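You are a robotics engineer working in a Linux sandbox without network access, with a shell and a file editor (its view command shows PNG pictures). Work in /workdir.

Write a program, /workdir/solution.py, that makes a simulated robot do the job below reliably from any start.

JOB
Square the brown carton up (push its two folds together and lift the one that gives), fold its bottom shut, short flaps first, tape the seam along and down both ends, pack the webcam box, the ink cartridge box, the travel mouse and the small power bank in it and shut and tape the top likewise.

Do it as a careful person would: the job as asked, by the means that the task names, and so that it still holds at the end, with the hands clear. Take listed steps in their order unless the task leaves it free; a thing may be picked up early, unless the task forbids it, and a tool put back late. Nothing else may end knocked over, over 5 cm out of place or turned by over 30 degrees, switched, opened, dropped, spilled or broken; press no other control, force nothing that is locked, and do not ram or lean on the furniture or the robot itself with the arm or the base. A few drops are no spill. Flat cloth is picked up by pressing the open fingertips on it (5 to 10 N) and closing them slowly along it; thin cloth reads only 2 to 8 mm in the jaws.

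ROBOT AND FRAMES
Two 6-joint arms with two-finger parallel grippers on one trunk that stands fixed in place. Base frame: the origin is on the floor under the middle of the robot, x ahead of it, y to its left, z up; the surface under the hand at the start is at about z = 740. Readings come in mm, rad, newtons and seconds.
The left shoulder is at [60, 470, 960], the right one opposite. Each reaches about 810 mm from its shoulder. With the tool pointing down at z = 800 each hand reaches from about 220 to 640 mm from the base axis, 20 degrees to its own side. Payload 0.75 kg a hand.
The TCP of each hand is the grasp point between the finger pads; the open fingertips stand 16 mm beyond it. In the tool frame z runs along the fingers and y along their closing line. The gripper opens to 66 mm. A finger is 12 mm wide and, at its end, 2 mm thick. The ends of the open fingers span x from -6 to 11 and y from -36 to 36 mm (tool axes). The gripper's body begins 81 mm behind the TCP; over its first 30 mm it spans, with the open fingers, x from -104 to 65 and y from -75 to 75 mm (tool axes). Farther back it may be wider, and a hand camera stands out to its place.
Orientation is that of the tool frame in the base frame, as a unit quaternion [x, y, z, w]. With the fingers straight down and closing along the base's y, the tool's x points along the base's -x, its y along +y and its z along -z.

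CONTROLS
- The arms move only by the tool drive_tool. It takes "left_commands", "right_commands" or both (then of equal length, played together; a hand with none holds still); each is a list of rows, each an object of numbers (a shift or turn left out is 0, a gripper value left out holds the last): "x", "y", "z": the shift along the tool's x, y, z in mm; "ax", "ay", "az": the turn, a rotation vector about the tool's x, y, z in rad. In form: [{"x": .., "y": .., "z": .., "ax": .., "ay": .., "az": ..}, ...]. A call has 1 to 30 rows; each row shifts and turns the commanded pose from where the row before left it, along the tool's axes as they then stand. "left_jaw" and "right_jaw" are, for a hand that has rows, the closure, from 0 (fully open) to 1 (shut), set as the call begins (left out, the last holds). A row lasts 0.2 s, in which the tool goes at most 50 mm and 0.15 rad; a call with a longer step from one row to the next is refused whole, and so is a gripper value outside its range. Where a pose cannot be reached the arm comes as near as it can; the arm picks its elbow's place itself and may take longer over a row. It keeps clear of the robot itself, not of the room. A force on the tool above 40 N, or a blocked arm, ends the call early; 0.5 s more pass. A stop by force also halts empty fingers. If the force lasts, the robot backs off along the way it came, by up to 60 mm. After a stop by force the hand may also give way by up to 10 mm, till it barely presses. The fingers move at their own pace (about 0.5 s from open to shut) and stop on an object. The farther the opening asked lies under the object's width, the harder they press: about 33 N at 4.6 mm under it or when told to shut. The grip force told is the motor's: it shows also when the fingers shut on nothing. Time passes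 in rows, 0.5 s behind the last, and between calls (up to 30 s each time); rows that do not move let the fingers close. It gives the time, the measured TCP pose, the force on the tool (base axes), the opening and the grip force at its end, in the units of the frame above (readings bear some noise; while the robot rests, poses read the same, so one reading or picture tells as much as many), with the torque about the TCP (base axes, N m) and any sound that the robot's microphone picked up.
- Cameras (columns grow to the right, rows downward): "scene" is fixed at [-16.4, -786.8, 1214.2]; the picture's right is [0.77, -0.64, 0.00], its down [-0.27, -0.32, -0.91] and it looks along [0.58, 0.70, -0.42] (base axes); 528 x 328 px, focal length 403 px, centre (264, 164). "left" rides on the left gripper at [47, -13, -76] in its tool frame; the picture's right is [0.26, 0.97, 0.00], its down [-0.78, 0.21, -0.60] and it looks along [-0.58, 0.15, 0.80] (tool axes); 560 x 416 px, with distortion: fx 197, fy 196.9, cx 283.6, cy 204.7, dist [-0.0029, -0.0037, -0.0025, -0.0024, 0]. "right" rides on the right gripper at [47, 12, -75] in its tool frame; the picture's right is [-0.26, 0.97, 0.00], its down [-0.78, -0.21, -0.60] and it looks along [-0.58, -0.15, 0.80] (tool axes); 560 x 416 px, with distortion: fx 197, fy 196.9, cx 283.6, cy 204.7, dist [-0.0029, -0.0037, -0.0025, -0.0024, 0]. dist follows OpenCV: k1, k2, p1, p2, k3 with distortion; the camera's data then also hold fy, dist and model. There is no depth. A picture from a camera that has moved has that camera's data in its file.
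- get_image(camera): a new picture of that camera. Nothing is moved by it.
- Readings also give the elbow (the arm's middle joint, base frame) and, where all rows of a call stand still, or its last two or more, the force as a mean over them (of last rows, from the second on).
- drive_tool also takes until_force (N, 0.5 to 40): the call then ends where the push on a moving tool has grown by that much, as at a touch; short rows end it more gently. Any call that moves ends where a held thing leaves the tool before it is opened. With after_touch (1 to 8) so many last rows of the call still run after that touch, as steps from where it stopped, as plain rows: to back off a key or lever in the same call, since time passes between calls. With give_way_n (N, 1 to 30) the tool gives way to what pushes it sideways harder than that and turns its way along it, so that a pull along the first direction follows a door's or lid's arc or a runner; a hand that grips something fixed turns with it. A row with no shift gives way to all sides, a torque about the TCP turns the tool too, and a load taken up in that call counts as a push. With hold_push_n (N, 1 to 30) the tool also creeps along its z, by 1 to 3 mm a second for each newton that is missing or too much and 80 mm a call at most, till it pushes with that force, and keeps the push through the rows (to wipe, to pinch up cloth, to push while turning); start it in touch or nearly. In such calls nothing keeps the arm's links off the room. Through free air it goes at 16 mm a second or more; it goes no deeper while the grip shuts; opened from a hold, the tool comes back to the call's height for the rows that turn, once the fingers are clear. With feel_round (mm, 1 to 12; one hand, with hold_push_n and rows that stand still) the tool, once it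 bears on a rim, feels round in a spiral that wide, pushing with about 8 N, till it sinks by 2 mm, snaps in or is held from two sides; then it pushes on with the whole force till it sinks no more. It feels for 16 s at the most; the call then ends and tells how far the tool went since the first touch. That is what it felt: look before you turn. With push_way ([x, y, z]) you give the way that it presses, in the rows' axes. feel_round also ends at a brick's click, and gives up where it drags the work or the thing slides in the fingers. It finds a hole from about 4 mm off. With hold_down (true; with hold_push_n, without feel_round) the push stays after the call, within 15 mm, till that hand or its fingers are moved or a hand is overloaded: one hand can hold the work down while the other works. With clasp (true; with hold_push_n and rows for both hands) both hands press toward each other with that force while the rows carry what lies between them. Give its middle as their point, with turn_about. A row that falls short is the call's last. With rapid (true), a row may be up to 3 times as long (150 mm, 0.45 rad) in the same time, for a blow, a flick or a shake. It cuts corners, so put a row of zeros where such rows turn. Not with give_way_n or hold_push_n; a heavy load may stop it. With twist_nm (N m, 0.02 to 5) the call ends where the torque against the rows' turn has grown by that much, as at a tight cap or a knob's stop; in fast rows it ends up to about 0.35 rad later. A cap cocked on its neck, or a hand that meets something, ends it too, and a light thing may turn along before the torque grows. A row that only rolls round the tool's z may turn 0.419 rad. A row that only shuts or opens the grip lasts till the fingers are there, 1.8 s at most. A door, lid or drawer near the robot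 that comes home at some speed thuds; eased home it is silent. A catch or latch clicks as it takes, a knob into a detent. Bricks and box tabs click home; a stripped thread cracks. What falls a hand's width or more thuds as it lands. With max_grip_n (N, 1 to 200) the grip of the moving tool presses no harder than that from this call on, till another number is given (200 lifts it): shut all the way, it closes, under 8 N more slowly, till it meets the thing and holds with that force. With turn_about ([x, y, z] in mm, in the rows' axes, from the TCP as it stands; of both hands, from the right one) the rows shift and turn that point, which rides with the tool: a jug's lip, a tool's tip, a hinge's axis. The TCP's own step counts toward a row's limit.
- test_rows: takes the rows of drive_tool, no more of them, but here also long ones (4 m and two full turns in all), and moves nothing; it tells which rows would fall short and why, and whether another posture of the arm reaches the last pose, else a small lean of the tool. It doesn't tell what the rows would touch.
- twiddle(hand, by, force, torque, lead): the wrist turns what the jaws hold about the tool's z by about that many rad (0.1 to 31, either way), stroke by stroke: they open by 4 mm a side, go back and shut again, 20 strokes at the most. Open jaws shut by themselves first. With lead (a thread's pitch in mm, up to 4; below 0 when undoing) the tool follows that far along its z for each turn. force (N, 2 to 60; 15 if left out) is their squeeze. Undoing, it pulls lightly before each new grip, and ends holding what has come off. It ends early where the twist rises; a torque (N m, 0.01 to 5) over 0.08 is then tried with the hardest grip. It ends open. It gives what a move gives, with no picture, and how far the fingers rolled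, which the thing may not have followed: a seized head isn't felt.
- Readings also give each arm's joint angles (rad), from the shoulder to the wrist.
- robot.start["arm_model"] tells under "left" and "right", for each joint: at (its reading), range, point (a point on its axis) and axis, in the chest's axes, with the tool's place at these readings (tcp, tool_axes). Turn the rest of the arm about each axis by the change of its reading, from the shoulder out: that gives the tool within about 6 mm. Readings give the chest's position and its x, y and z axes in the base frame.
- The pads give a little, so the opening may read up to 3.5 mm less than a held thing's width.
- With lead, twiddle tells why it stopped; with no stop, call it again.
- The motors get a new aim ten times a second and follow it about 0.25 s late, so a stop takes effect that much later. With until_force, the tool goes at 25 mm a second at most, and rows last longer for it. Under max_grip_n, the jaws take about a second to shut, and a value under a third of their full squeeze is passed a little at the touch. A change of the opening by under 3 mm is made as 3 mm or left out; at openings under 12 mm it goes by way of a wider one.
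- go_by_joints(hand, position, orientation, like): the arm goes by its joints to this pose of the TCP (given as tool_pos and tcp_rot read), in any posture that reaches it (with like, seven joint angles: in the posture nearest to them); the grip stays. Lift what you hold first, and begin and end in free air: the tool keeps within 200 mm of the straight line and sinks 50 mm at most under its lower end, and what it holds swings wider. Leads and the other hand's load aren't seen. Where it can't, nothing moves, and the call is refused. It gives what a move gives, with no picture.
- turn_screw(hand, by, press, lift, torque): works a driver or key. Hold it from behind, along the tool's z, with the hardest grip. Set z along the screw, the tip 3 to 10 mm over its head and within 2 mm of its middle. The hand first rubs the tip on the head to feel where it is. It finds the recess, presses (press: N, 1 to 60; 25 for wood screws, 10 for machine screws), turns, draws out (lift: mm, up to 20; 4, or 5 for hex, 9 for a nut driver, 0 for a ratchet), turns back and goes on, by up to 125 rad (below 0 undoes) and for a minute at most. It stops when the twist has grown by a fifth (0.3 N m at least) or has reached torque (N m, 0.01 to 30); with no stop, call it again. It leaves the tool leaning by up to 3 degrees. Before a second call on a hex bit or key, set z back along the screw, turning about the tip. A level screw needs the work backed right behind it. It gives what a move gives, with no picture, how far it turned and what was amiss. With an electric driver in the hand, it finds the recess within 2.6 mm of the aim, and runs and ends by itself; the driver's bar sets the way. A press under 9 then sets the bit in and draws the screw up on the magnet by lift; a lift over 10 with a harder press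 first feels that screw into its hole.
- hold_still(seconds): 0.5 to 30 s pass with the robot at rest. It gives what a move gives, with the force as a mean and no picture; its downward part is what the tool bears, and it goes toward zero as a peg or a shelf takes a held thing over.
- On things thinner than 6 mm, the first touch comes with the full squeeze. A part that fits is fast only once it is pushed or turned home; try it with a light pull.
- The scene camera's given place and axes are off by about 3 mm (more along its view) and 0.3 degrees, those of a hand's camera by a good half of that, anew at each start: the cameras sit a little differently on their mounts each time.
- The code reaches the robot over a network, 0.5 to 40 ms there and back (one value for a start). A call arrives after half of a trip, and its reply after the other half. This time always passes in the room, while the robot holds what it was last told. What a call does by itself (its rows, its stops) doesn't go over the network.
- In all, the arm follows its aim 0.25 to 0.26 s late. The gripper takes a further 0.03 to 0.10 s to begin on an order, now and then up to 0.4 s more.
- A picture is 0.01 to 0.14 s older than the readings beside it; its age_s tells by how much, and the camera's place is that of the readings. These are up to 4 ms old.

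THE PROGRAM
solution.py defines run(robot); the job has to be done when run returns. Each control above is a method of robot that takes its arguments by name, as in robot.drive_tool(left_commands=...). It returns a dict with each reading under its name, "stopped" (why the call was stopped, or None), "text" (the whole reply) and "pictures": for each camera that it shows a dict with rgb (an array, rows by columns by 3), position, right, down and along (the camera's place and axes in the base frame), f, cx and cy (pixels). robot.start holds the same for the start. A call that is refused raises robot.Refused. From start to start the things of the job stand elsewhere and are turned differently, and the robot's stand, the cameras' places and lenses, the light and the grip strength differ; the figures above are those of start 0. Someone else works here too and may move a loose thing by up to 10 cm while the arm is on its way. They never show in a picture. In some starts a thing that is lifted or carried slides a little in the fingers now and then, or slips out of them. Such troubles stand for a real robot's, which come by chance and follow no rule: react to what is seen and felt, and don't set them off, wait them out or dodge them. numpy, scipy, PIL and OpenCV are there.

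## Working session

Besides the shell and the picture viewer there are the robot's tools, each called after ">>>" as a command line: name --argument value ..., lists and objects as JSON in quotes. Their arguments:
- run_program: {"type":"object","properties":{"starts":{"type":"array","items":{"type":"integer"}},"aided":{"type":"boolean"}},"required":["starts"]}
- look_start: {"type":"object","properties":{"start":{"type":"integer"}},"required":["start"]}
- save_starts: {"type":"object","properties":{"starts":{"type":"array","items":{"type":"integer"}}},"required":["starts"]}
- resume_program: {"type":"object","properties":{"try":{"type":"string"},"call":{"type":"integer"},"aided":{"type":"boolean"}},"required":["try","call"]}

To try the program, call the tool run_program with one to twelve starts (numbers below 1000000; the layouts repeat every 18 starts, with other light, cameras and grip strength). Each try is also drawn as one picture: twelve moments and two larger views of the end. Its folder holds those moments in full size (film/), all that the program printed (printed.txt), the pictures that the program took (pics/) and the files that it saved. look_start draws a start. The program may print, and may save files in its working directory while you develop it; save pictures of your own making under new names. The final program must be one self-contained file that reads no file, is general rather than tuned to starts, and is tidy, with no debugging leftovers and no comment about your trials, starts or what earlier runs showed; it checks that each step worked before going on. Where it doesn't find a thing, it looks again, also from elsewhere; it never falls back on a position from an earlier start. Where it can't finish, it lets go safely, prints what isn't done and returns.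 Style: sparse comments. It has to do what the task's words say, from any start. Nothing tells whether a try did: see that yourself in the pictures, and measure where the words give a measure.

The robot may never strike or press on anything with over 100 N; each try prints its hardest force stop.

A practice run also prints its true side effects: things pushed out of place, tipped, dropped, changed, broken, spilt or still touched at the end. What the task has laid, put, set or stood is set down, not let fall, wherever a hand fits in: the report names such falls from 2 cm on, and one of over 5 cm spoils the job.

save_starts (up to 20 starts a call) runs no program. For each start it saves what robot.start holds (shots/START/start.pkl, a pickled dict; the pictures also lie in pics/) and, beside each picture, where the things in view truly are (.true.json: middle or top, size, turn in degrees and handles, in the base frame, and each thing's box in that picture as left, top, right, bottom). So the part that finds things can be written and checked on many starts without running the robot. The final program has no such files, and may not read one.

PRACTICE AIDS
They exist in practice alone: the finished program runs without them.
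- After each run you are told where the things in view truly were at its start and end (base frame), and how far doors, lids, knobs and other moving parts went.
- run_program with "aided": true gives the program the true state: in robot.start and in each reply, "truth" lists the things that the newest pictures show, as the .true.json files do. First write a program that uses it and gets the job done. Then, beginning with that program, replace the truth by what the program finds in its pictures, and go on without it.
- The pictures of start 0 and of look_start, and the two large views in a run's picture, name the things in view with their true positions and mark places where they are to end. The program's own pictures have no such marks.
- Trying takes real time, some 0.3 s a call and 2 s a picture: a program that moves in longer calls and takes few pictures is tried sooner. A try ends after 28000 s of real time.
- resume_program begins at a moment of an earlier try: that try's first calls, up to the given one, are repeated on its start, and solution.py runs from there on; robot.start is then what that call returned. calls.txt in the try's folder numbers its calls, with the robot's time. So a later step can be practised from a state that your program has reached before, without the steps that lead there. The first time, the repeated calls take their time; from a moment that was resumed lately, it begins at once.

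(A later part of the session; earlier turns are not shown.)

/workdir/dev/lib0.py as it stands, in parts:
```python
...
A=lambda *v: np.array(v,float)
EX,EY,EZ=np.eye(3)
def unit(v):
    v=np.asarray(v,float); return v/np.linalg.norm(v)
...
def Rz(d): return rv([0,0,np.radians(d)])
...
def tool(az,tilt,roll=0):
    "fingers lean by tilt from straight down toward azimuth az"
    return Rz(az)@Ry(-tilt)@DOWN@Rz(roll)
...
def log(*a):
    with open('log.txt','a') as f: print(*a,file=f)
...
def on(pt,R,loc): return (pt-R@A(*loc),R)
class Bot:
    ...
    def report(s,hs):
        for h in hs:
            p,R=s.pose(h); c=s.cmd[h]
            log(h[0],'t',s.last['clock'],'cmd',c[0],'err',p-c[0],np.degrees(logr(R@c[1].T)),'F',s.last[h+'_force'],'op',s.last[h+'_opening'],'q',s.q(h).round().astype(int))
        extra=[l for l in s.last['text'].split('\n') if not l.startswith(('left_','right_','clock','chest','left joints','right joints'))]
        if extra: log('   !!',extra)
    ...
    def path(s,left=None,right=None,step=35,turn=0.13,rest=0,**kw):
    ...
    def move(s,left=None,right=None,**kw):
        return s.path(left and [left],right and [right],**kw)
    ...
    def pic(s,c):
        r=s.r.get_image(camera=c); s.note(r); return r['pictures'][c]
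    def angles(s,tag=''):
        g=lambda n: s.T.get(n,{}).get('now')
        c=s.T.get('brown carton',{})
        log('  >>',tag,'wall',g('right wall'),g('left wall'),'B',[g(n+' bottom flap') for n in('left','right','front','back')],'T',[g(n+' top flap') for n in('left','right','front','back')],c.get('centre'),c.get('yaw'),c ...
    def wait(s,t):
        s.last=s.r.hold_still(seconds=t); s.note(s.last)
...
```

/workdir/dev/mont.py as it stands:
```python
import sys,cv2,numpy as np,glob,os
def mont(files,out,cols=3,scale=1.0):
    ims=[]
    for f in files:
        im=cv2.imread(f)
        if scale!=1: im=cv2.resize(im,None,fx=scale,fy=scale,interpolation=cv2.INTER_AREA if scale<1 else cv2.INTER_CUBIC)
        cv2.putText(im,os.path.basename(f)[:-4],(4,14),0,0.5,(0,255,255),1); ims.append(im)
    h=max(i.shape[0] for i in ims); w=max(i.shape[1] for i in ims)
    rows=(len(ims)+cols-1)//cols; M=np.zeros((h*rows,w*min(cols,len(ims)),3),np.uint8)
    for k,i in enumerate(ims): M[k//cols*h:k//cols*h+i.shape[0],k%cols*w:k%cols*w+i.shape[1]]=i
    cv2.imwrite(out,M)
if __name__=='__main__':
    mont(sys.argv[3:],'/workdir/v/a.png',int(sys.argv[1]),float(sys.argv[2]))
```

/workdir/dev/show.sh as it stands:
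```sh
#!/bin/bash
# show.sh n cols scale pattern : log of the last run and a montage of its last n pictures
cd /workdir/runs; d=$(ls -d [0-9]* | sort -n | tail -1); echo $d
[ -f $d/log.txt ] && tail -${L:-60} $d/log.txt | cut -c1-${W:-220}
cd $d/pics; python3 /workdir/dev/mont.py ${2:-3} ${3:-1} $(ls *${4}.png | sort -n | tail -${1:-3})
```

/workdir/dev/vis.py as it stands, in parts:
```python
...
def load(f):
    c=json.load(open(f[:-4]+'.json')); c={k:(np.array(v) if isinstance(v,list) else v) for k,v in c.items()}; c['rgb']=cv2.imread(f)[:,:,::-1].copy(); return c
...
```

```bash
cd /workdir; L=80 W=130 dev/show.sh 3 3 1 2>/dev/null
```

```text
016_start17
l t 49.5 cmd [424.7 -93.3 944.4] err [-1.9 30.9 11.6] [ 0.2 -1.3  0. ] F [-8.2, 11.8, -0.8] op 0.0 q [ 53  58  19  10  84 -30]
   !! ['left hand out of reach, approached as far as the arm can: row 11 (row 11: the arm is stretched; short by 13.0 mm and 0.0 r
l t 50.5 cmd [424.7 -93.3 902.4] err [-0.8 28.1 45.8] [ 0.3 -1.2  0.2] F [-5.0, 7.7, 0.7] op 0.0 q [ 53  60  15  10  85 -30]
   !! ['left hand out of reach, approached as far as the arm can: row 2 (row 2: the arm is stretched; short by 9.0 mm and 0.0 rad)
  >> press wall 93.6 93.6 B [0.0, -0.0, None, 0.0] T [0.0, -0.0, 0.1, 0.0] [435.0, -158.0, 742.0] -81.0 0
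  >> right off wall 42.8 42.8 B [0.0, -0.0, None, 0.0] T [0.0, -0.0, 0.1, 0.0] [424.0, -140.0, 742.0] -83.0 0
l t 56.9 cmd [419.8 -62.7 901.5] err [ -2.2  -1.  -15.7] [1.1 0.7 0.3] F [15.2, -19.8, -0.6] op 0.0 q [ 53  55  36  11  70 -32]
  >> 105 wall 42.8 42.8 B [0.0, -0.0, 0.3, 0.0] T [0.0, -0.0, 0.1, 0.0] [424.0, -140.0, 742.0] -83.0 0
l t 58.5 cmd [414.2 -27.  886.5] err [ -7.2  -4.4 -13.6] [ 0.8  0.6 -0.3] F [11.7, -16.9, -1.7] op 0.0 q [ 52  46  57  13  60 -36]
  >> 120 wall 42.8 42.8 B [0.0, -0.0, 0.3, 0.0] T [0.0, -0.0, 0.1, 0.0] [424.0, -140.0, 742.0] -83.0 0
l t 60.0 cmd [409.3   3.7 862.7] err [ -7.6  -4.2 -12.8] [ 0.6  0.6 -0.3] F [9.2, -12.3, -3.6] op 0.0 q [ 50  41  71  15  52 -41]
  >> 135 wall 42.8 42.8 B [0.0, -0.0, 0.3, 0.0] T [0.0, -0.0, 0.1, 0.0] [424.0, -140.0, 742.0] -83.0 0
l t 61.5 cmd [405.6  27.2 831.6] err [ -7.   -3.5 -10.8] [ 0.5  0.6 -0.3] F [8.0, -11.1, -3.2] op 0.0 q [ 48  40  79  18  45 -46]
  >> 150 wall 42.8 42.8 B [0.0, -0.0, 0.3, 0.0] T [0.0, -0.0, 0.1, 0.0] [424.0, -140.0, 742.0] -83.0 0
l t 62.9 cmd [403.9  38.1 807.9] err [-5.5 -5.6 -2.5] [-0.1  0.2 -0.3] F [3.4, -4.9, 0.4] op 0.0 q [ 48  40  83  20  41 -49]
  >> 160 wall 42.8 42.8 B [0.0, -0.0, 0.3, 0.0] T [0.0, -0.0, 0.1, 0.0] [424.0, -140.0, 742.0] -83.0 0
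  >> wait wall 42.8 42.8 B [0.0, -0.0, 0.3, 0.0] T [0.0, -0.0, 0.1, 0.0] [424.0, -140.0, 742.0] -83.0 0
l t 67.2 cmd [406.7  20.3 852.6] err [ -4.    2.  -15.8] [ 1.   1.  -0.1] F [0.4, 0.6, -5.6] op 0.0 q [ 48  39  77  17  48 -44]
  >> 145 wall 42.8 42.8 B [0.0, -0.0, 0.3, 0.0] T [0.0, -0.0, 0.1, 0.0] [424.0, -140.0, 742.0] -83.0 0
l t 68.8 cmd [410.8  -5.8 881.5] err [-2.1  0.4 -1.4] [-0.1 -0.1 -0.1] F [-8.1, 11.6, -1.0] op 0.0 q [ 50  40  67  14  55 -40]
  >> 130 wall 42.8 42.8 B [0.0, -0.0, 0.3, 0.0] T [0.0, -0.0, 0.1, 0.0] [424.0, -140.0, 742.0] -83.0 0
l t 70.3 cmd [416.  -38.5 902.6] err [-2.2  1.2 -1. ] [ 0.  -0.1 -0.1] F [-10.5, 14.3, -0.7] op 0.0 q [ 52  46  52  13  64 -35]
  >> 115 wall 42.8 42.8 B [0.0, -0.0, 0.3, 0.0] T [0.0, -0.0, 0.1, 0.0] [424.0, -140.0, 742.0] -83.0 0
l t 72.1 cmd [421.8 -75.3 914.3] err [-1.   0.3 -0.1] [ 0.  -0.1 -0.1] F [-9.0, 12.4, -0.6] op 0.0 q [ 53  61  20  11  80 -30]
  >> 100 wall 42.8 42.8 B [0.0, -0.0, 0.3, 0.0] T [0.0, -0.0, 0.1, 0.0] [424.0, -140.0, 742.0] -83.0 0
l t 72.8 cmd [ 425.9 -101.1  916.6] err [-4.9 23.7 -2.3] [-0.  -0.1 -0. ] F [-4.2, 6.6, 1.2] op 0.0 q [ 53  64  15  11  82 -29]
   !! ['left hand out of reach, approached as far as the arm can: row 1 (row 1: the arm is stretched; short by 7.0 mm and 0.0 rad)
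  >> 90 wall 42.8 42.8 B [0.0, -0.0, 0.3, 0.0] T [0.0, -0.0, 0.1, 0.0] [424.0, -140.0, 742.0] -83.0 0
l t 73.6 cmd [ 425.9 -101.1  964.6] err [ -5.   23.8 -49.4] [-0.  -0.1 -0. ] F [-3.2, 4.8, 1.1] op 0.0 q [ 53  64  14  11  83 -29]
   !! ['left hand out of reach, approached as far as the arm can: row 1 (row 1: the arm is stretched; short by 27.0 mm and 0.0 rad
  >> off wall 42.8 42.8 B [0.0, -0.0, 0.3, 0.0] T [0.0, -0.0, 0.1, 0.0] [424.0, -140.0, 742.0] -83.0 0
  >> wait wall 42.8 42.8 B [0.0, -0.0, 0.3, 0.0] T [0.0, -0.0, 0.1, 0.0] [424.0, -140.0, 742.0] -83.0 0
  >> wait wall 42.8 42.8 B [0.0, -0.0, 0.3, 0.0] T [0.0, -0.0, 0.1, 0.0] [424.0, -140.0, 742.0] -83.0 0
```

```bash
cd /workdir; python3 -c "
import json,glob
for s in range(18):
  T={}
  for f in glob.glob(f'shots/{s}/pics/*.true.json'):
    for t in json.load(open(f))['things']: T[t['name']]=t
  o=''
  for n in ['brown carton','blue tape gun','webcam box','ink cartridge box','travel mouse','small power bank']:
    t=T.get(n); o+=('%4d,%4d,%4d | '%(*t['centre'][:2],t['yaw'])) if t else '      -        | '
  c=json.load(open(f'shots/{s}/pics/000_scene.json'))
  print('%2d'%s,o,[int(v) for v in c['position']],int(c['f']))
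"; python3 - <<'EOF'
import sys;sys.path.insert(0,'/workdir/dev')
from mont import mont
mont([f'/workdir/shots/{s}/pics/000_scene.png' for s in range(18)],'/workdir/v/a.png',4,0.72)
EOF
```

```text
 0  432,-212, -89 |       -        |  571,  35,  45 |  605, 148, -34 |  428, -31,   2 |  442, 138, -98 |  [-16, -786, 1214] 402
 1  420,-216, -55 |       -        |  617,  78,  76 |  528, 145, 119 |  489,  10, -97 |  328, 130,  38 |  [167, -925, 1182] 450
 2       -        |       -        |  545,  74, -62 |  310,  -6,-108 |  412,  89,-114 |  632, 205,  37 |  [377, -934, 1105] 450
 3       -        |       -        |  380, -76,  39 |  496,  39,  60 |  546,-101, -38 |  367,  50, -72 |  [-24, -944, 1108] 450
 4  410,-169,-103 |  457,-543, -10 |  596, 144, 161 |  443, 174,  15 |  478,  58, 117 |  306,  55, -76 |  [138, 705, 1129] 450
 5  429,-121,-125 |       -        |  457, 139,-104 |  392, 235,-160 |  282,  93, 174 |  296, 213, -91 |  [373, 770, 1190] 450
 6  367,-114, -70 |  429,-468,  11 |  579,  77,  -1 |  552, 168, -17 |  376, 103,-111 |  312, 232,  55 |  [61, -68, 1692] 359
 7  470, -44, -96 |       -        |  548, 160, -37 |  430, 163,-134 |  310, 121, -16 |  394, 287,  59 |  [83, 740, 1123] 421
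 8  434, -68, -61 |       -        |  614, 366, -97 |  332, 173,   7 |  474, 183, -59 |  583, 162,-104 |  [218, -846, 1071] 450
 9  445,-114, -84 |       -        |  624, 112,  43 |  500, 212,-132 |  437,  47,-103 |  329, 204, 124 |  [343, -388, 1728] 350
10  395,-124,-119 |       -        |  564, 194,-143 |  433, 246,-122 |  336, 130, -59 |  535,  56, -89 |  [267, 769, 1071] 450
11  408,-230,-118 |  439,-557,  -4 |  513,  82,  99 |  487, -62,-168 |  402,  33,-136 |  303,  89,  99 |  [177, -295, 1709] 373
12  378, -85, -90 |  412,-486,  10 |  570,  50, 130 |  380, 220,  66 |  430,  61,  87 |  529, 251, -70 |  [264, 76, 1784] 286
13  501, -37, -84 |       -        |  617, 174, -30 |  528, 272, 177 |  496, 129,  72 |  341, 312, 120 |  [77, -1073, 1222] 450
14  303,-128, -91 |  432,-560,  34 |  599,  17,  41 |  499, 142,  29 |  437,  48,-103 |  273, 110, -91 |  [224, -158, 1811] 280
15  346, -28, -85 |       -        |  334, 293,-170 |  662, 168,  14 |  507, 159,-113 |  324, 163, 112 |  [166, 314, 1739] 293
16  424,-103,-104 |       -        |  565,  74,  14 |  429, 208,  50 |  450, 101, -88 |  301, 150, -82 |  [107, 728, 1132] 450
17  430,-156, -78 |       -        |  330,  61,-174 |  507, 255, 125 |  452,  78,-115 |  588, 127,   7 |  [155, -901, 1087] 450
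```

View /workdir/v/a.png

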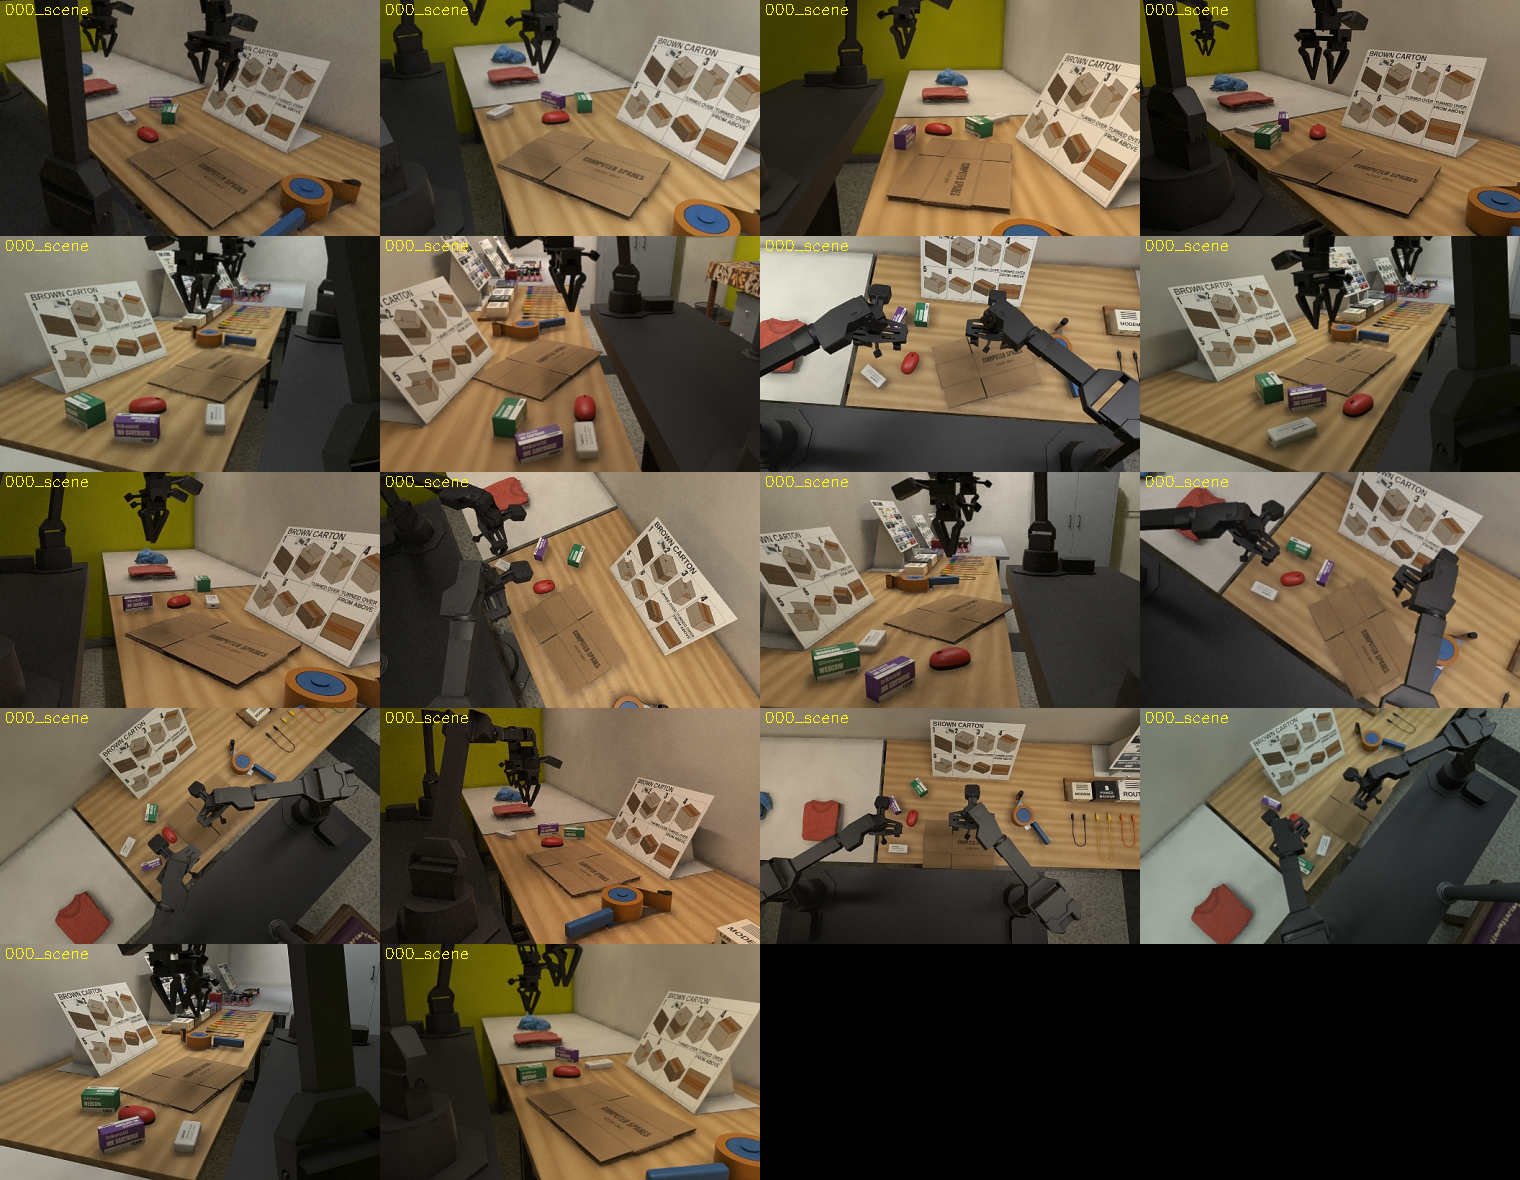

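```bash
cd /workdir
cat > dev/steps.py <<'EOF'
RT=(9,0,16);LC=(-4,0,16);TIP=(3,0,16)
def carton(b):
    c=b.T['brown carton']; return A(*c['centre'][:2],740),c['yaw'],Rz(c['yaw'])@EX
def drag(b,to,yaw_to):
    C,yaw,e=carton(b)
    def P(C,yaw,dz):
        e=Rz(yaw)@EX
        return on(C-85*e+(7+dz)*EZ,tool(yaw,25),RT),on(C+95*e+(11+dz)*EZ,tool(yaw+150,15),RT)
    l,r=P(C,yaw,50);b.move(left=l,right=r,left_jaw=1,right_jaw=1)
    l,r=P(C,yaw,-8);b.move(left=l,right=r,step=15,rest=1)
    l,r=P(A(*to,740),yaw_to,-8);b.move(left=l,right=r,step=15,turn=.05,rest=1);b.angles('dragged')
    l,r=P(A(*to,740),yaw_to,60);b.move(left=l,right=r)
def square(b,amax=138):
    C,yaw,e=carton(b)
    L=C-110*e; H=C+110*e+3*EZ
    RL=tool(yaw,23); RR=tool(yaw+180,33)
    b.move(left=on(L-25*e+60*EZ,RL,RT),right=on(H+180*e+60*EZ,RR,RT),left_jaw=1,right_jaw=1)
    b.move(left=on(L-20*e-6*EZ,RL,RT),right=on(H+175*e-6*EZ,RR,RT),step=15)
    for ov,up in ((5,-5),(18,-3),(24,15),(30,30),(36,30),(42,30)):
        b.move(left=on(L+(2 if ov>5 else -4)*e-6*EZ,RL,RT),right=on(H+(158-ov)*e+up*EZ,RR,RT),step=8,rest=2)
        if b.T['right wall']['now']>3: break
    b.angles('pop %d'%ov)
    U=lambda a,e=e:e*np.cos(np.radians(a))+EZ*np.sin(np.radians(a))
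    def F(a,push,down=0):
        p=H+150*U(a)
        return p+push*unit(L-p)-down*U(a)
    for a,pu,tl in ((20,24,25),(35,22,30),(50,20,35),(65,18,42),(78,16,45),(86,14,45)):
        b.move(left=on(L-4*e-6*EZ,tool(yaw,tl),RT),right=on(F(a,pu),RR,LC),step=8,rest=1)
    b.move(right=on(F(87,8,8),RR,LC),step=8,rest=1);b.angles('press')
    C2,y2,e2=carton(b);RL=tool(yaw,25)
    top=lambda a,dz: on(C2-60*e2+150*U(a,e2)+(6.4+dz)*EZ,RL,RT)
    b.path(left=[on(L-70*e+40*EZ,tool(yaw,35),RT),on(L-90*e+200*EZ,RL,RT),top(90,30)]);b.move(left=top(90,-10),step=10,rest=1);b.angles('press')
    b.move(right=on(F(87,-50,-30),RR,LC),step=15);b.angles('right off')
    for a in (105,120,amax):
        b.move(left=top(a,-8),step=10,rest=1);b.angles(a)
    b.wait(1);b.angles('wait');b.pic('scene')
    for a in (120,105,90):
        b.move(left=top(a,0),step=10,rest=1);b.angles(a)
    b.move(left=top(90,50));b.angles('off')
    b.wait(3);b.angles('wait');b.pic('scene')
EOF
cat > dev/e1.py <<'EOF'
def run(robot):
    b=Bot(robot);b.quiet=True
    b.pic('scene')
    drag(b,(380,-20),-90)
    square(b)
EOF
cat > dev/mk.sh <<'EOF'
#!/bin/bash
cd /workdir; cat dev/lib0.py dev/steps.py dev/e1.py > solution.py; python3 -c "import ast;ast.parse(open('solution.py').read())"
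EOF
chmod +x dev/mk.sh; dev/mk.sh
```

```text
(no output)
```

>>> resume_program --try "010_start17" --call 12 --aided true

```text
start 17: the program ran to its end; ended at 74 s after 31 calls; force stops 0; side effects: none; picture: runs/017_start17/film.png
truly, at the start (base frame, mm): brown carton middle [430.0, -156.0, 742.0], turned -78.0 degrees; webcam box middle [330.0, 61.0, 765.0], turned -174.0 degrees; brown carton inside top [386.0, -165.0, 818.0], turned -78.0 degrees; ink cartridge box middle [507.0, 255.0, 764.0], turned 125.0 degrees; travel mouse middle [452.0, 78.0, 756.0], turned -115.0 degrees; small power bank middle [588.0, 127.0, 751.0], turned 7.0 degrees; brown carton left wall middle [422.0, -122.0, 748.0], turned to 2.0 degrees (shut 90.0, open 0.0); brown carton left bottom flap middle [339.0, -139.0, 748.0], turned to 0.0 degrees (shut 90.0, open 0.0); brown carton back bottom flap middle [374.0, -321.0, 751.0], turned to 0.0 degrees (shut 90.0, open 0.0); brown carton front bottom flap middle [343.0, -175.0, 742.0], turned to 0.0 degrees (shut 90.0, open 0.0); brown carton back wall middle [461.0, -303.0, 751.0], turned to 178.0 degrees (shut 90.0, open 0.0); brown carton left top flap middle [505.0, -104.0, 748.0], turned to 0.0 degrees (shut 90.0, open 0.0); brown carton right bottom flap middle [385.0, -355.0, 744.0], turned to -0.0 degrees (shut 90.0, open 0.0); brown carton right wall middle [468.0, -337.0, 744.0], turned to 2.0 degrees (shut 90.0, open 0.0); brown carton front top flap middle [517.0, -138.0, 742.0], turned to 0.0 degrees (shut 90.0, open 0.0); brown carton back top flap middle [548.0, -284.0, 751.0], turned to 0.0 degrees (shut 90.0, open 0.0)
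truly, at the end (base frame, mm): brown carton middle [363.0, 25.0, 742.0], turned -89.0 degrees; webcam box middle [300.0, 255.0, 765.0], turned 158.0 degrees; brown carton inside top [318.0, 24.0, 818.0], turned -89.0 degrees; ink cartridge box middle [507.0, 255.0, 764.0], turned 125.0 degrees; travel mouse middle [409.0, 256.0, 757.0], turned -150.0 degrees; small power bank middle [588.0, 127.0, 751.0], turned 7.0 degrees; brown carton back wall middle [366.0, -95.0, 835.0], turned to 143.5 degrees (shut 90.0, open 0.0); brown carton left wall middle [362.0, 76.0, 790.0], turned to 36.5 degrees (shut 90.0, open 0.0); brown carton right wall middle [367.0, -146.0, 787.0], turned to 36.5 degrees (shut 90.0, open 0.0); brown carton back top flap middle [455.0, -93.0, 835.0], turned to 0.0 degrees (shut 90.0, open 0.0); brown carton left top flap middle [447.0, 78.0, 790.0], turned to 0.0 degrees (shut 90.0, open 0.0); brown carton right top flap middle [452.0, -144.0, 787.0], turned to -0.0 degrees (shut 90.0, open 0.0); brown carton back bottom flap middle [277.0, -97.0, 835.0], turned to 0.0 degrees (shut 90.0, open 0.0); brown carton left bottom flap middle [277.0, 74.0, 790.0], turned to 0.0 degrees (shut 90.0, open 0.0); brown carton right bottom flap middle [282.0, -148.0, 787.0], turned to -0.0 degrees (shut 90.0, open 0.0); brown carton front top flap middle [452.0, 27.0, 742.0], turned to 0.1 degrees (shut 90.0, open 0.0)
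truly, parts that move: brown carton left wall turns from 90 (shut) to 0 (open) degrees: 2 at the start, 2 to 87.8 on the way, 36.5 at the end; brown carton left bottom flap turns from 90 (shut) to 0 (open) degrees: 0 at the start, 0 to 0 on the way, 0 at the end; brown carton back bottom flap turns from 90 (shut) to 0 (open) degrees: 0 at the start, 0 to 0 on the way, 0 at the end; brown carton front bottom flap turns from 90 (shut) to 0 (open) degrees: 0 at the start, 0 to 0.1 on the way, 0.1 at the end; brown carton back wall turns from 90 (shut) to 0 (open) degrees: 178 at the start, 92.2 to 178 on the way, 143.5 at the end; brown carton left top flap turns from 90 (shut) to 0 (open) degrees: 0 at the start, 0 to 0 on the way, 0 at the end; brown carton right bottom flap turns from 90 (shut) to 0 (open) degrees: -0 at the start, -0 to -0 on the way, -0 at the end; brown carton right wall turns from 90 (shut) to 0 (open) degrees: 2 at the start, 2 to 87.8 on the way, 36.5 at the end
```

```bash
cd /workdir; L=80 W=130 dev/show.sh 3 3 1 2>/dev/null
```

```text
017_start17
  >> dragged wall 2.0 2.0 B [0.0, -0.0, 0.1, 0.0] T [0.0, -0.0, 0.1, 0.0] [384.0, -30.0, 742.0] -87.0 0
  >> pop 24 wall 4.2 4.2 B [0.0, -0.0, 0.1, 0.0] T [0.0, -0.0, 0.1, 0.0] [380.0, -30.0, 742.0] -88.0 0
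  >> press wall 87.8 87.8 B [0.0, -0.0, 0.1, 0.0] T [0.0, -0.0, 0.1, 0.0] [381.0, -26.0, 745.0] -89.0 2
  >> press wall 86.2 86.2 B [0.0, -0.0, 0.1, 0.0] T [0.0, -0.0, 0.1, 0.0] [380.0, -26.0, 742.0] -89.0 0
  >> right off wall 36.5 36.5 B [0.0, -0.0, 0.1, 0.0] T [0.0, -0.0, 0.1, 0.0] [363.0, 25.0, 742.0] -89.0 0
  >> 105 wall 36.5 36.5 B [0.0, -0.0, 0.1, 0.0] T [0.0, -0.0, 0.1, 0.0] [363.0, 25.0, 742.0] -89.0 0
  >> 120 wall 36.5 36.5 B [0.0, -0.0, 0.1, 0.0] T [0.0, -0.0, 0.1, 0.0] [363.0, 25.0, 742.0] -89.0 0
  >> 138 wall 36.5 36.5 B [0.0, -0.0, 0.1, 0.0] T [0.0, -0.0, 0.1, 0.0] [363.0, 25.0, 742.0] -89.0 0
  >> wait wall 36.5 36.5 B [0.0, -0.0, 0.1, 0.0] T [0.0, -0.0, 0.1, 0.0] [363.0, 25.0, 742.0] -89.0 0
  >> 120 wall 36.5 36.5 B [0.0, -0.0, 0.1, 0.0] T [0.0, -0.0, 0.1, 0.0] [363.0, 25.0, 742.0] -89.0 0
  >> 105 wall 36.5 36.5 B [0.0, -0.0, 0.1, 0.0] T [0.0, -0.0, 0.1, 0.0] [363.0, 25.0, 742.0] -89.0 0
  >> 90 wall 36.5 36.5 B [0.0, -0.0, 0.1, 0.0] T [0.0, -0.0, 0.1, 0.0] [363.0, 25.0, 742.0] -89.0 0
  >> off wall 36.5 36.5 B [0.0, -0.0, 0.1, 0.0] T [0.0, -0.0, 0.1, 0.0] [363.0, 25.0, 742.0] -89.0 0
  >> wait wall 36.5 36.5 B [0.0, -0.0, 0.1, 0.0] T [0.0, -0.0, 0.1, 0.0] [363.0, 25.0, 742.0] -89.0 0
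```

```bash
cd /workdir; python3 - <<'EOF'
s=open('dev/steps.py').read()
s=s.replace("(86,14,45)","(88,14,45)").replace("F(87,8,8)","F(90,8,8)").replace("top(90,-10)","top(94,-26)").replace("top(90,30)","top(92,30)").replace("top(a,-8)","top(a,-24+(a-105)*.35)").replace("top(a,0)","top(a,-14)")
s=s.replace("b.move(left=top(94,-26),step=10,rest=1);b.angles('press')","b.quiet=False;b.move(left=top(94,-26),step=10,rest=1);b.angles('press')")
open('dev/steps.py','w').write(s)
EOF
sed -i '/drag(b/d' dev/e1.py; dev/mk.sh; sed -n 12,20p runs/017_start17/calls.txt | tr '\n' ';'
```

```text
12 23.2 s drive_tool;13 23.2 s get_image;14 26.2 s drive_tool;15 27.7 s drive_tool;16 30.7 s drive_tool;17 31.6 s drive_tool;18 34.8 s drive_tool;19 36.3 s drive_tool;20 37.9 s drive_tool;
```

>>> resume_program --try "017_start17" --call 17 --aided true

```text
start 17: the program ran to its end; ended at 79 s after 30 calls; force stops 0; side effects: none; picture: runs/018_start17/film.png
truly, at the start (base frame, mm): brown carton middle [430.0, -156.0, 742.0], turned -78.0 degrees; webcam box middle [330.0, 61.0, 765.0], turned -174.0 degrees; brown carton inside top [386.0, -165.0, 818.0], turned -78.0 degrees; ink cartridge box middle [507.0, 255.0, 764.0], turned 125.0 degrees; travel mouse middle [452.0, 78.0, 756.0], turned -115.0 degrees; small power bank middle [588.0, 127.0, 751.0], turned 7.0 degrees; brown carton left wall middle [422.0, -122.0, 748.0], turned to 2.0 degrees (shut 90.0, open 0.0); brown carton left bottom flap middle [339.0, -139.0, 748.0], turned to 0.0 degrees (shut 90.0, open 0.0); brown carton back bottom flap middle [374.0, -321.0, 751.0], turned to 0.0 degrees (shut 90.0, open 0.0); brown carton front bottom flap middle [343.0, -175.0, 742.0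], turned to 0.0 degrees (shut 90.0, open 0.0); brown carton back wall middle [461.0, -303.0, 751.0], turned to 178.0 degrees (shut 90.0, open 0.0); brown carton left top flap middle [505.0, -104.0, 748.0], turned to 0.0 degrees (shut 90.0, open 0.0); brown carton right bottom flap middle [385.0, -355.0, 744.0], turned to -0.0 degrees (shut 90.0, open 0.0); brown carton right wall middle [468.0, -337.0, 744.0], turned to 2.0 degrees (shut 90.0, open 0.0); brown carton front top flap middle [517.0, -138.0, 742.0], turned to 0.0 degrees (shut 90.0, open 0.0); brown carton back top flap middle [548.0, -284.0, 751.0], turned to 0.0 degrees (shut 90.0, open 0.0)
truly, at the end (base frame, mm): brown carton middle [387.0, -31.0, 742.0], turned -84.0 degrees; webcam box middle [300.0, 255.0, 765.0], turned 158.0 degrees; brown carton inside top [343.0, -35.0, 818.0], turned -84.0 degrees; ink cartridge box middle [507.0, 255.0, 764.0], turned 125.0 degrees; travel mouse middle [409.0, 256.0, 757.0], turned -150.0 degrees; small power bank middle [588.0, 127.0, 751.0], turned 7.0 degrees; brown carton back wall middle [402.0, -180.0, 751.0], turned to 178.0 degrees (shut 90.0, open 0.0); brown carton left wall middle [384.0, 4.0, 748.0], turned to 2.0 degrees (shut 90.0, open 0.0); brown carton right wall middle [406.0, -215.0, 744.0], turned to 2.0 degrees (shut 90.0, open 0.0); brown carton back bottom flap middle [314.0, -189.0, 751.0], turned to 0.2 degrees (shut 90.0, open 0.0); brown carton right bottom flap middle [321.0, -223.0, 744.0], turned to -0.1 degrees (shut 90.0, open 0.0); brown carton left bottom flap middle [299.0, -4.0, 748.0], turned to 0.0 degrees (shut 90.0, open 0.0); brown carton left top flap middle [468.0, 13.0, 748.0], turned to 0.0 degrees (shut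 90.0, open 0.0); brown carton back top flap middle [490.0, -171.0, 751.0], turned to 0.2 degrees (shut 90.0, open 0.0); brown carton right top flap middle [490.0, -206.0, 744.0], turned to -0.0 degrees (shut 90.0, open 0.0); brown carton front bottom flap middle [299.0, -39.0, 742.0], turned to 0.0 degrees (shut 90.0, open 0.0)
truly, parts that move: brown carton left wall turns from 90 (shut) to 0 (open) degrees: 2 at the start, 2 to 4.5 on the way, 2 at the end; brown carton left bottom flap turns from 90 (shut) to 0 (open) degrees: 0 at the start, 0 to 0 on the way, 0 at the end; brown carton back bottom flap turns from 90 (shut) to 0 (open) degrees: 0 at the start, 0 to 0.2 on the way, 0.2 at the end; brown carton front bottom flap turns from 90 (shut) to 0 (open) degrees: 0 at the start, 0 to 0.1 on the way, 0 at the end; brown carton back wall turns from 90 (shut) to 0 (open) degrees: 178 at the start, 175.5 to 178 on the way, 178 at the end; brown carton left top flap turns from 90 (shut) to 0 (open) degrees: 0 at the start, 0 to 0 on the way, 0 at the end; brown carton right bottom flap turns from 90 (shut) to 0 (open) degrees: -0 at the start, -0.1 to -0 on the way, -0.1 at the end; brown carton right wall turns from 90 (shut) to 0 (open) degrees: 2 at the start, 2 to 4.5 on the way, 2 at the end
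```

```bash
cd /workdir; L=80 W=130 dev/show.sh 3 3 1 2>/dev/null
```

```text
018_start17
  >> pop 42 wall 2.0 2.1 B [0.0, -0.0, 0.1, 0.0] T [0.0, -0.0, 0.1, 0.0] [385.0, -25.0, 750.0] -88.0 4
l t 50.5 cmd [372.8  87.9 751.9] err [25.6 17.7 11.4] [ 4.2 -0.8  3.1] F [-1.3, 2.1, -2.4] op 0.0 q [  37   37  107   75   27 -114
r t 50.5 cmd [ 387.9 -199.1  882.3] err [ 31.6 -67.3  -7.1] [-0.7 -2.2 -6.4] F [2.3, 1.7, 2.7] op 0.0 q [  16   14  116   44   45 
   !! ['stops so far: 1', 'stopped in row 4 (right hand): the arm was blocked (hand on something outside); the commanded pose is n
  >> press wall 2.0 2.0 B [0.0, -0.1, 0.0, 0.2] T [0.0, -0.0, 0.0, 0.2] [387.0, -31.0, 742.0] -84.0 0
l t 61.9 cmd [379.7  37.7 888.3] err [-3.6 -4.7  4.4] [ 0.3 -0.7 -0.4] F [-0.5, -0.1, 2.8] op 0.0 q [ 49  29  85  20  48 -50]
   !! ['stops so far: 1']
  >> press wall 2.0 2.0 B [0.0, -0.1, 0.0, 0.2] T [0.0, -0.0, 0.0, 0.2] [387.0, -31.0, 742.0] -84.0 0
r t 63.8 cmd [ 388.1 -202.8  961.8] err [-3.  -1.  -9.4] [-0.3  1.1  0.2] F [3.9, 2.1, -4.4] op 0.0 q [ 25   8 108  37  58 -86]
   !! ['stops so far: 1']
  >> right off wall 2.0 2.0 B [0.0, -0.1, 0.0, 0.2] T [0.0, -0.0, 0.0, 0.2] [387.0, -31.0, 742.0] -84.0 0
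l t 65.2 cmd [376.7  65.9 885.6] err [-4.9 -4.  -8.7] [ 1.3  0.2 -0.6] F [8.6, -8.9, -3.1] op 0.0 q [ 47  26  92  22  45 -54]
   !! ['stops so far: 1']
  >> 105 wall 2.0 2.0 B [0.0, -0.1, 0.0, 0.2] T [0.0, -0.0, 0.0, 0.2] [387.0, -31.0, 742.0] -84.0 0
l t 66.7 cmd [373.  101.9 875.9] err [-3.7 -3.4 -7.3] [ 1.1  0.3 -0.5] F [7.2, -8.3, -2.4] op 0.0 q [ 43  23 100  25  42 -61]
   !! ['stops so far: 1']
  >> 120 wall 2.0 2.0 B [0.0, -0.1, 0.0, 0.2] T [0.0, -0.0, 0.0, 0.2] [387.0, -31.0, 742.0] -84.0 0
l t 68.5 cmd [369.1 138.1 852.6] err [-4.1 -4.1 -4.1] [ 0.8  0.2 -0.6] F [7.1, -7.4, -3.5] op 0.0 q [ 40  21 108  29  38 -69]
   !! ['stops so far: 1']
  >> 138 wall 2.0 2.0 B [0.0, -0.1, 0.0, 0.2] T [0.0, -0.0, 0.0, 0.2] [387.0, -31.0, 742.0] -84.0 0
  >> wait wall 2.0 2.0 B [0.0, -0.1, 0.0, 0.2] T [0.0, -0.0, 0.0, 0.2] [387.0, -31.0, 742.0] -84.0 0
l t 71.8 cmd [373.  101.9 880.6] err [-3.4  0.7  0.6] [ 0.5 -0.4 -0.3] F [-6.2, 7.1, -0.3] op 0.0 q [ 43  21 101  25  43 -60]
   !! ['stops so far: 1']
  >> 120 wall 2.0 2.0 B [0.0, -0.1, 0.0, 0.2] T [0.0, -0.0, 0.0, 0.2] [387.0, -31.0, 742.0] -84.0 0
l t 73.4 cmd [376.7  65.9 895.6] err [-2.9  1.3  0.2] [ 0.6 -0.3 -0.4] F [-6.8, 8.2, 0.0] op 0.0 q [ 46  24  92  21  47 -54]
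   !! ['stops so far: 1']
  >> 105 wall 2.0 2.0 B [0.0, -0.1, 0.0, 0.2] T [0.0, -0.0, 0.0, 0.2] [387.0, -31.0, 742.0] -84.0 0
l t 74.9 cmd [380.8  27.3 900.7] err [-2.3  1.7 -0.9] [ 0.8 -0.3 -0.4] F [-7.3, 10.3, 1.2] op 0.0 q [ 49  29  83  19  50 -48]
   !! ['stops so far: 1']
  >> 90 wall 2.0 2.0 B [0.0, -0.1, 0.0, 0.2] T [0.0, -0.0, 0.0, 0.2] [387.0, -31.0, 742.0] -84.0 0
l t 75.9 cmd [380.8  27.3 964.7] err [ -3.4   1.9 -15.9] [ 1.7  0.6 -0.2] F [1.0, 0.0, -5.0] op 0.0 q [ 49  27  76  17  60 -45]
   !! ['stops so far: 1']
  >> off wall 2.0 2.0 B [0.0, -0.1, 0.0, 0.2] T [0.0, -0.0, 0.0, 0.2] [387.0, -31.0, 742.0] -84.0 0
  >> wait wall 2.0 2.0 B [0.0, -0.1, 0.0, 0.2] T [0.0, -0.0, 0.0, 0.2] [387.0, -31.0, 742.0] -84.0 0
```

```bash
cd /workdir; cat > dev/e1.py <<'EOF'
def run(robot):
    b=Bot(robot);b.quiet=True
    b.pic('scene')
    for tl,rl in ((12,0),(18,0),(25,0),(32,0),(25,90),(36,90)):
      out=[]
      for rep in (0,1):
       for tr in (28,33,38,42):
        C,yaw,e=carton(b)
        if np.linalg.norm(C[:2]-A(380,-25))>25 or abs(yaw+90)>8: drag(b,(380,-20),-90); C,yaw,e=carton(b)
        L=C-110*e; H=C+110*e+3*EZ
        RL=tool(yaw,tl,rl); RR=tool(yaw+180,tr)
        LT=TIP if rl else RT
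        b.path(left=[on(L-25*e+40*EZ,RL,LT),on(L-20*e-6*EZ,RL,LT),on(L-4*e-6*EZ,RL,LT)],right=[on(H+180*e+40*EZ,RR,RT),on(H+175*e-6*EZ,RR,RT),on(H+153*e-5*EZ,RR,RT)],step=18,left_jaw=1,right_jaw=1)
        res='X'
        for ov,up in ((18,-3),(24,15),(30,30),(38,30),(46,30)):
            b.move(left=on(L+2*e-6*EZ,RL,LT),right=on(H+(158-ov)*e+up*EZ,RR,RT),step=8,rest=2)
            if b.T['right wall']['now']>2.5: res=ov;break
        if res=='X' and b.T['brown carton']['tilt']<1: res='slip'
        out.append(res)
        b.path(left=[on(L-15*e-3*EZ,RL,LT),on(L-25*e+40*EZ,RL,LT)],right=[on(H+170*e,RR,RT),on(H+180*e+40*EZ,RR,RT)],step=14)
      log('left',tl,rl,out)
EOF
sed -i "s/b.move(left=l,right=r,step=15,turn=.05,rest=1);b.angles('dragged')/b.move(left=l,right=r,step=15,turn=.05,rest=1)/" dev/steps.py
sed -i "s/'left joints','right joints'/'left joints','right joints','stops so far'/" dev/lib0.py; dev/mk.sh
```

```text
(no output)
```

>>> resume_program --try "017_start17" --call 17 --aided true

```text
start 17: the program ran to its end; ended at 582 s after 316 calls; force stops 26, the hardest at 55 N; side effects: none; picture: runs/019_start17/film.png
truly, at the start (base frame, mm): brown carton middle [430.0, -156.0, 742.0], turned -78.0 degrees; webcam box middle [330.0, 61.0, 765.0], turned -174.0 degrees; brown carton inside top [386.0, -165.0, 818.0], turned -78.0 degrees; ink cartridge box middle [507.0, 255.0, 764.0], turned 125.0 degrees; travel mouse middle [452.0, 78.0, 756.0], turned -115.0 degrees; small power bank middle [588.0, 127.0, 751.0], turned 7.0 degrees; brown carton left wall middle [422.0, -122.0, 748.0], turned to 2.0 degrees (shut 90.0, open 0.0); brown carton left bottom flap middle [339.0, -139.0, 748.0], turned to 0.0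 degrees (shut 90.0, open 0.0); brown carton back bottom flap middle [374.0, -321.0, 751.0], turned to 0.0 degrees (shut 90.0, open 0.0); brown carton front bottom flap middle [343.0, -175.0, 742.0], turned to 0.0 degrees (shut 90.0, open 0.0); brown carton back wall middle [461.0, -303.0, 751.0], turned to 178.0 degrees (shut 90.0, open 0.0); brown carton left top flap middle [505.0, -104.0, 748.0], turned to 0.0 degrees (shut 90.0, open 0.0); brown carton right bottom flap middle [385.0, -355.0, 744.0], turned to -0.0 degrees (shut 90.0, open 0.0); brown carton right wall middle [468.0, -337.0, 744.0], turned to 2.0 degrees (shut 90.0, open 0.0); brown carton front top flap middle [517.0, -138.0, 742.0], turned to 0.0 degrees (shut 90.0, open 0.0); brown carton back top flap middle [548.0, -284.0, 751.0], turned to 0.0 degrees (shut 90.0, open 0.0)
truly, at the end (base frame, mm): brown carton middle [388.0, -11.0, 742.0], turned -94.0 degrees; webcam box middle [300.0, 255.0, 765.0], turned 158.0 degrees; brown carton inside top [343.0, -8.0, 818.0], turned -94.0 degrees; ink cartridge box middle [507.0, 255.0, 764.0], turned 125.0 degrees; travel mouse middle [409.0, 256.0, 757.0], turned -150.0 degrees; brown carton left wall middle [390.0, 25.0, 750.0], turned to 3.2 degrees (shut 90.0, open 0.0); brown carton right wall middle [375.0, -195.0, 746.0], turned to 3.2 degrees (shut 90.0, open 0.0); brown carton right bottom flap middle [290.0, -189.0, 747.0], turned to 1.2 degrees (shut 90.0, open 0.0); brown carton left top flap middle [475.0, 19.0, 750.0], turned to -0.5 degrees (shut 90.0, open 0.0); brown carton left bottom flap middle [305.0, 30.0, 751.0], turned to -1.2 degrees (shut 90.0, open 0.0); brown carton back wall middle [378.0, -160.0, 754.0], turned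 to 176.8 degrees (shut 90.0, open 0.0); brown carton right top flap middle [460.0, -201.0, 747.0], turned to 0.9 degrees (shut 90.0, open 0.0); brown carton back bottom flap middle [289.0, -154.0, 755.0], turned to -1.2 degrees (shut 90.0, open 0.0); brown carton front top flap middle [476.0, -17.0, 742.0], turned to 0.6 degrees (shut 90.0, open 0.0); brown carton front bottom flap middle [299.0, -5.0, 743.0], turned to 1.2 degrees (shut 90.0, open 0.0); brown carton back top flap middle [466.0, -166.0, 754.0], turned to -0.7 degrees (shut 90.0, open 0.0)
truly, parts that move: brown carton left wall turns from 90 (shut) to 0 (open) degrees: 2 at the start, 2 to 14.2 on the way, 3.2 at the end; brown carton left bottom flap turns from 90 (shut) to 0 (open) degrees: 0 at the start, -1.2 to 0 on the way, -1.2 at the end; brown carton back bottom flap turns from 90 (shut) to 0 (open) degrees: 0 at the start, -1.2 to 0.5 on the way, -1.2 at the end; brown carton front bottom flap turns from 90 (shut) to 0 (open) degrees: 0 at the start, 0 to 1.3 on the way, 1.2 at the end; brown carton back wall turns from 90 (shut) to 0 (open) degrees: 178 at the start, 165.8 to 178 on the way, 176.8 at the end; brown carton left top flap turns from 90 (shut) to 0 (open) degrees: 0 at the start, -0.7 to 0 on the way, -0.5 at the end; brown carton right bottom flap turns from 90 (shut) to 0 (open) degrees: -0 at the start, -0.1 to 1.2 on the way, 1.2 at the end; brown carton right wall turns from 90 (shut) to 0 (open) degrees: 2 at the start, 2 to 14.2 on the way, 3.2 at the end
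```

```bash
cd /workdir; L=40 W=130 dev/show.sh 3 3 1 2>/dev/null
```

```text
019_start17
   LIMIT left [  36.3   36.8  101.6   48.7   34.5 -184.9]
   LIMIT left [  35.1   37.9  103.3   56.9   33.9 -195.1]
   LIMIT left [  33.8   39.3  104.7   64.9   34.3 -205.2]
   LIMIT left [  33.5   37.5  105.3   63.3   34.9 -203.5]
   LIMIT left [  33.2   35.8  105.9   61.6   35.7 -201.8]
   LIMIT left [  32.9   34.1  106.3   60.    36.4 -200.1]
   LIMIT left [  32.6   32.4  106.7   58.4   37.3 -198.4]
l t 579.6 cmd [395.1 133.3 792.9] err [  3.5 -19.6 -16.1] [8.7 1.1 2.7] F [-6.3, 5.0, 3.2] op 0.0 q [  37   36   99   41   36 -175
r t 579.6 cmd [ 367.6 -303.   801.1] err [  2.5  17.  -27.8] [-1.7 -0.2  0.4] F [-3.1, -0.4, 3.6] op 0.0 q [  12   25  130   71   
   !! ['left hand out of reach, approached as far as the arm can: row 1 (row 1: joint 6 at its end (1 is at the shoulder); short b
   LIMIT left [  36.3   34.9  101.5   45.4   35.7 -181.1]
   LIMIT left [  35.1   34.   103.3   50.    35.9 -187. ]
   LIMIT left [  33.9   33.1  105.1   54.3   36.4 -192.8]
   LIMIT left [  32.6   32.4  106.7   58.4   37.3 -198.4]
   LIMIT left [  32.8   34.7  106.4   60.8   36.2 -201.1]
   LIMIT left [  33.    37.1  105.9   63.2   35.2 -203.9]
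   LIMIT left [  33.2   39.5  105.3   65.6   34.3 -206.6]
   LIMIT left [  34.2   39.9  104.3   65.3   34.  -205.2]
   LIMIT left [  35.1   40.4  103.2   64.9   33.8 -203.8]
l t 580.4 cmd [393.6 112.3 746.9] err [ 5.   1.2 29.9] [8.7 1.1 2.7] F [-7.3, 6.0, 2.0] op 0.0 q [  37   36   99   41   36 -175]
r t 580.4 cmd [ 369.4 -277.4  755.9] err [ -0.4 -12.6  18.2] [-4.6  0.4  0. ] F [6.7, 2.1, -5.9] op 0.0 q [  11   25  130   72   3
   !! ['left hand out of reach, approached as far as the arm can: row 1 (row 1: joint 6 at its end (1 is at the shoulder); short b
   LIMIT left [  37.1   36.9  100.4   46.5   34.7 -181.7]
   LIMIT left [  36.7   38.1  101.2   52.4   33.9 -188.6]
   LIMIT left [  36.2   39.3  101.9   58.5   33.5 -195.7]
   LIMIT left [  35.8   40.7  102.4   64.5   33.6 -202.7]
l t 581.1 cmd [393.2 106.3 746.9] err [ 5.6  6.2 29.9] [8.6 1.1 2.6] F [-6.8, 6.4, 3.9] op 0.0 q [  38   36   99   41   36 -175]
r t 581.1 cmd [ 370.3 -264.4  757.9] err [  1.9 -22.7  18.3] [-3.3 -0.7 -0.4] F [-0.8, -1.2, 4.7] op 0.0 q [  11   25  130   75   
   !! ['left hand out of reach, approached as far as the arm can: row 1 (row 1: joint 6 at its end (1 is at the shoulder); short b
   LIMIT left [  36.3   36.9  101.4   48.8   34.5 -185. ]
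   LIMIT left [  35.1   37.9  103.2   57.    34.  -195.1]
   LIMIT left [  33.8   39.3  104.7   64.9   34.3 -205.2]
   LIMIT left [  33.5   37.5  105.3   63.3   34.9 -203.5]
   LIMIT left [  33.2   35.8  105.9   61.6   35.7 -201.8]
   LIMIT left [  32.9   34.1  106.3   60.    36.4 -200.1]
   LIMIT left [  32.6   32.4  106.7   58.4   37.3 -198.4]
l t 581.9 cmd [395.1 133.3 792.9] err [  4.1 -21.3 -15.9] [8.6 1.1 2.6] F [-6.8, 6.4, 3.1] op 0.0 q [  38   36   99   41   36 -175
r t 581.9 cmd [ 367.5 -304.3  800.9] err [  1.5  17.6 -29.9] [-2.1 -0.2  0.5] F [-3.1, -0.2, 4.3] op 0.0 q [  10   27  130   76   
   !! ['left hand out of reach, approached as far as the arm can: row 1 (row 1: joint 6 at its end (1 is at the shoulder); short b
left 36 90 [18, 18, 18, 18, 18, 18, 18, 18]
```

```bash
cd /workdir; grep "^left" runs/019_start17/log.txt; grep -o "stopped in row [0-9]* ([a-z]* hand): [a-z ]*" runs/019_start17/log.txt | sed 's/row [0-9]*//' | sort | uniq -c; grep -B2 "passed its limit" runs/019_start17/log.txt | cut -c1-150 | head -9
```

```text
left 12 0 ['X', 'slip', 'X', 'slip', 24, 24, 24, 'slip']
left 18 0 ['X', 'X', 'X', 'X', 'X', 24, 'X', 'X']
left 25 0 ['X', 'X', 'X', 'X', 'X', 'X', 46, 24]
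left 32 0 [38, 38, 38, 'slip', 38, 'slip', 38, 38]
left 25 90 ['slip', 24, 30, 18, 24, 18, 18, 18]
left 36 90 [18, 18, 18, 18, 18, 18, 18, 18]
      1 stopped in  (left hand): the arm was blocked 
     10 stopped in  (left hand): the force on the tool passed its limit at 
      1 stopped in  (right hand): the arm was blocked 
     16 stopped in  (right hand): the force on the tool passed its limit at 
l t 392.7 cmd [392.  100.6 752.3] err [ 9.1  4.8 10.5] [-0.6 -0.6  1.2] F [-0.8, 2.6, 0.8] op 0.0 q [  37   39  100   54   33 -100]
r t 392.7 cmd [ 365.6 -277.5  756.3] err [ 3.5 -9.3  5.6] [ 1.2 -0.9 -1.5] F [3.7, 0.8, 0.1] op 10.0 q [  14   26  131   74   33 -139]
   !! ['stopped in row 20 (right hand): the force on the tool passed its limit at 40 N (the readings are from after the stop); the commanded pose is n
l t 402.6 cmd [396.  103.4 752.3] err [ 0.3 11.8  9. ] [-0.3  0.3 -0.1] F [7.0, -5.6, -0.7] op 0.0 q [  36   38  101   53   35 -103]
r t 402.6 cmd [ 362.8 -275.7  756.1] err [ -2.2 -25.4   5.1] [ 0.1  0.7 -1.2] F [-4.9, -8.5, 10.8] op 0.0 q [   9   27  133   78   38 -146]
   !! ['stopped in row 6 (right hand): the force on the tool passed its limit at 46 N (the readings are from after the stop); the commanded pose is no
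l t 404.1 cmd [395.5  97.4 752.3] err [ 2.7 16.2  9.1] [-0.1  0.4  0.1] F [1.4, -1.0, -0.2] op 0.0 q [  36   39  101   53   35 -102]
r t 404.1 cmd [ 364.  -262.8  758.1] err [ -1.  -36.5   3.2] [-0.2  0.6 -1.9] F [-1.3, 0.8, 1.1] op 0.0 q [  10   27  133   79   37 -145]
   !! ['stopped in row 5 (right hand): the force on the tool passed its limit at 40 N (the readings are from after the stop); the commanded pose is no
```

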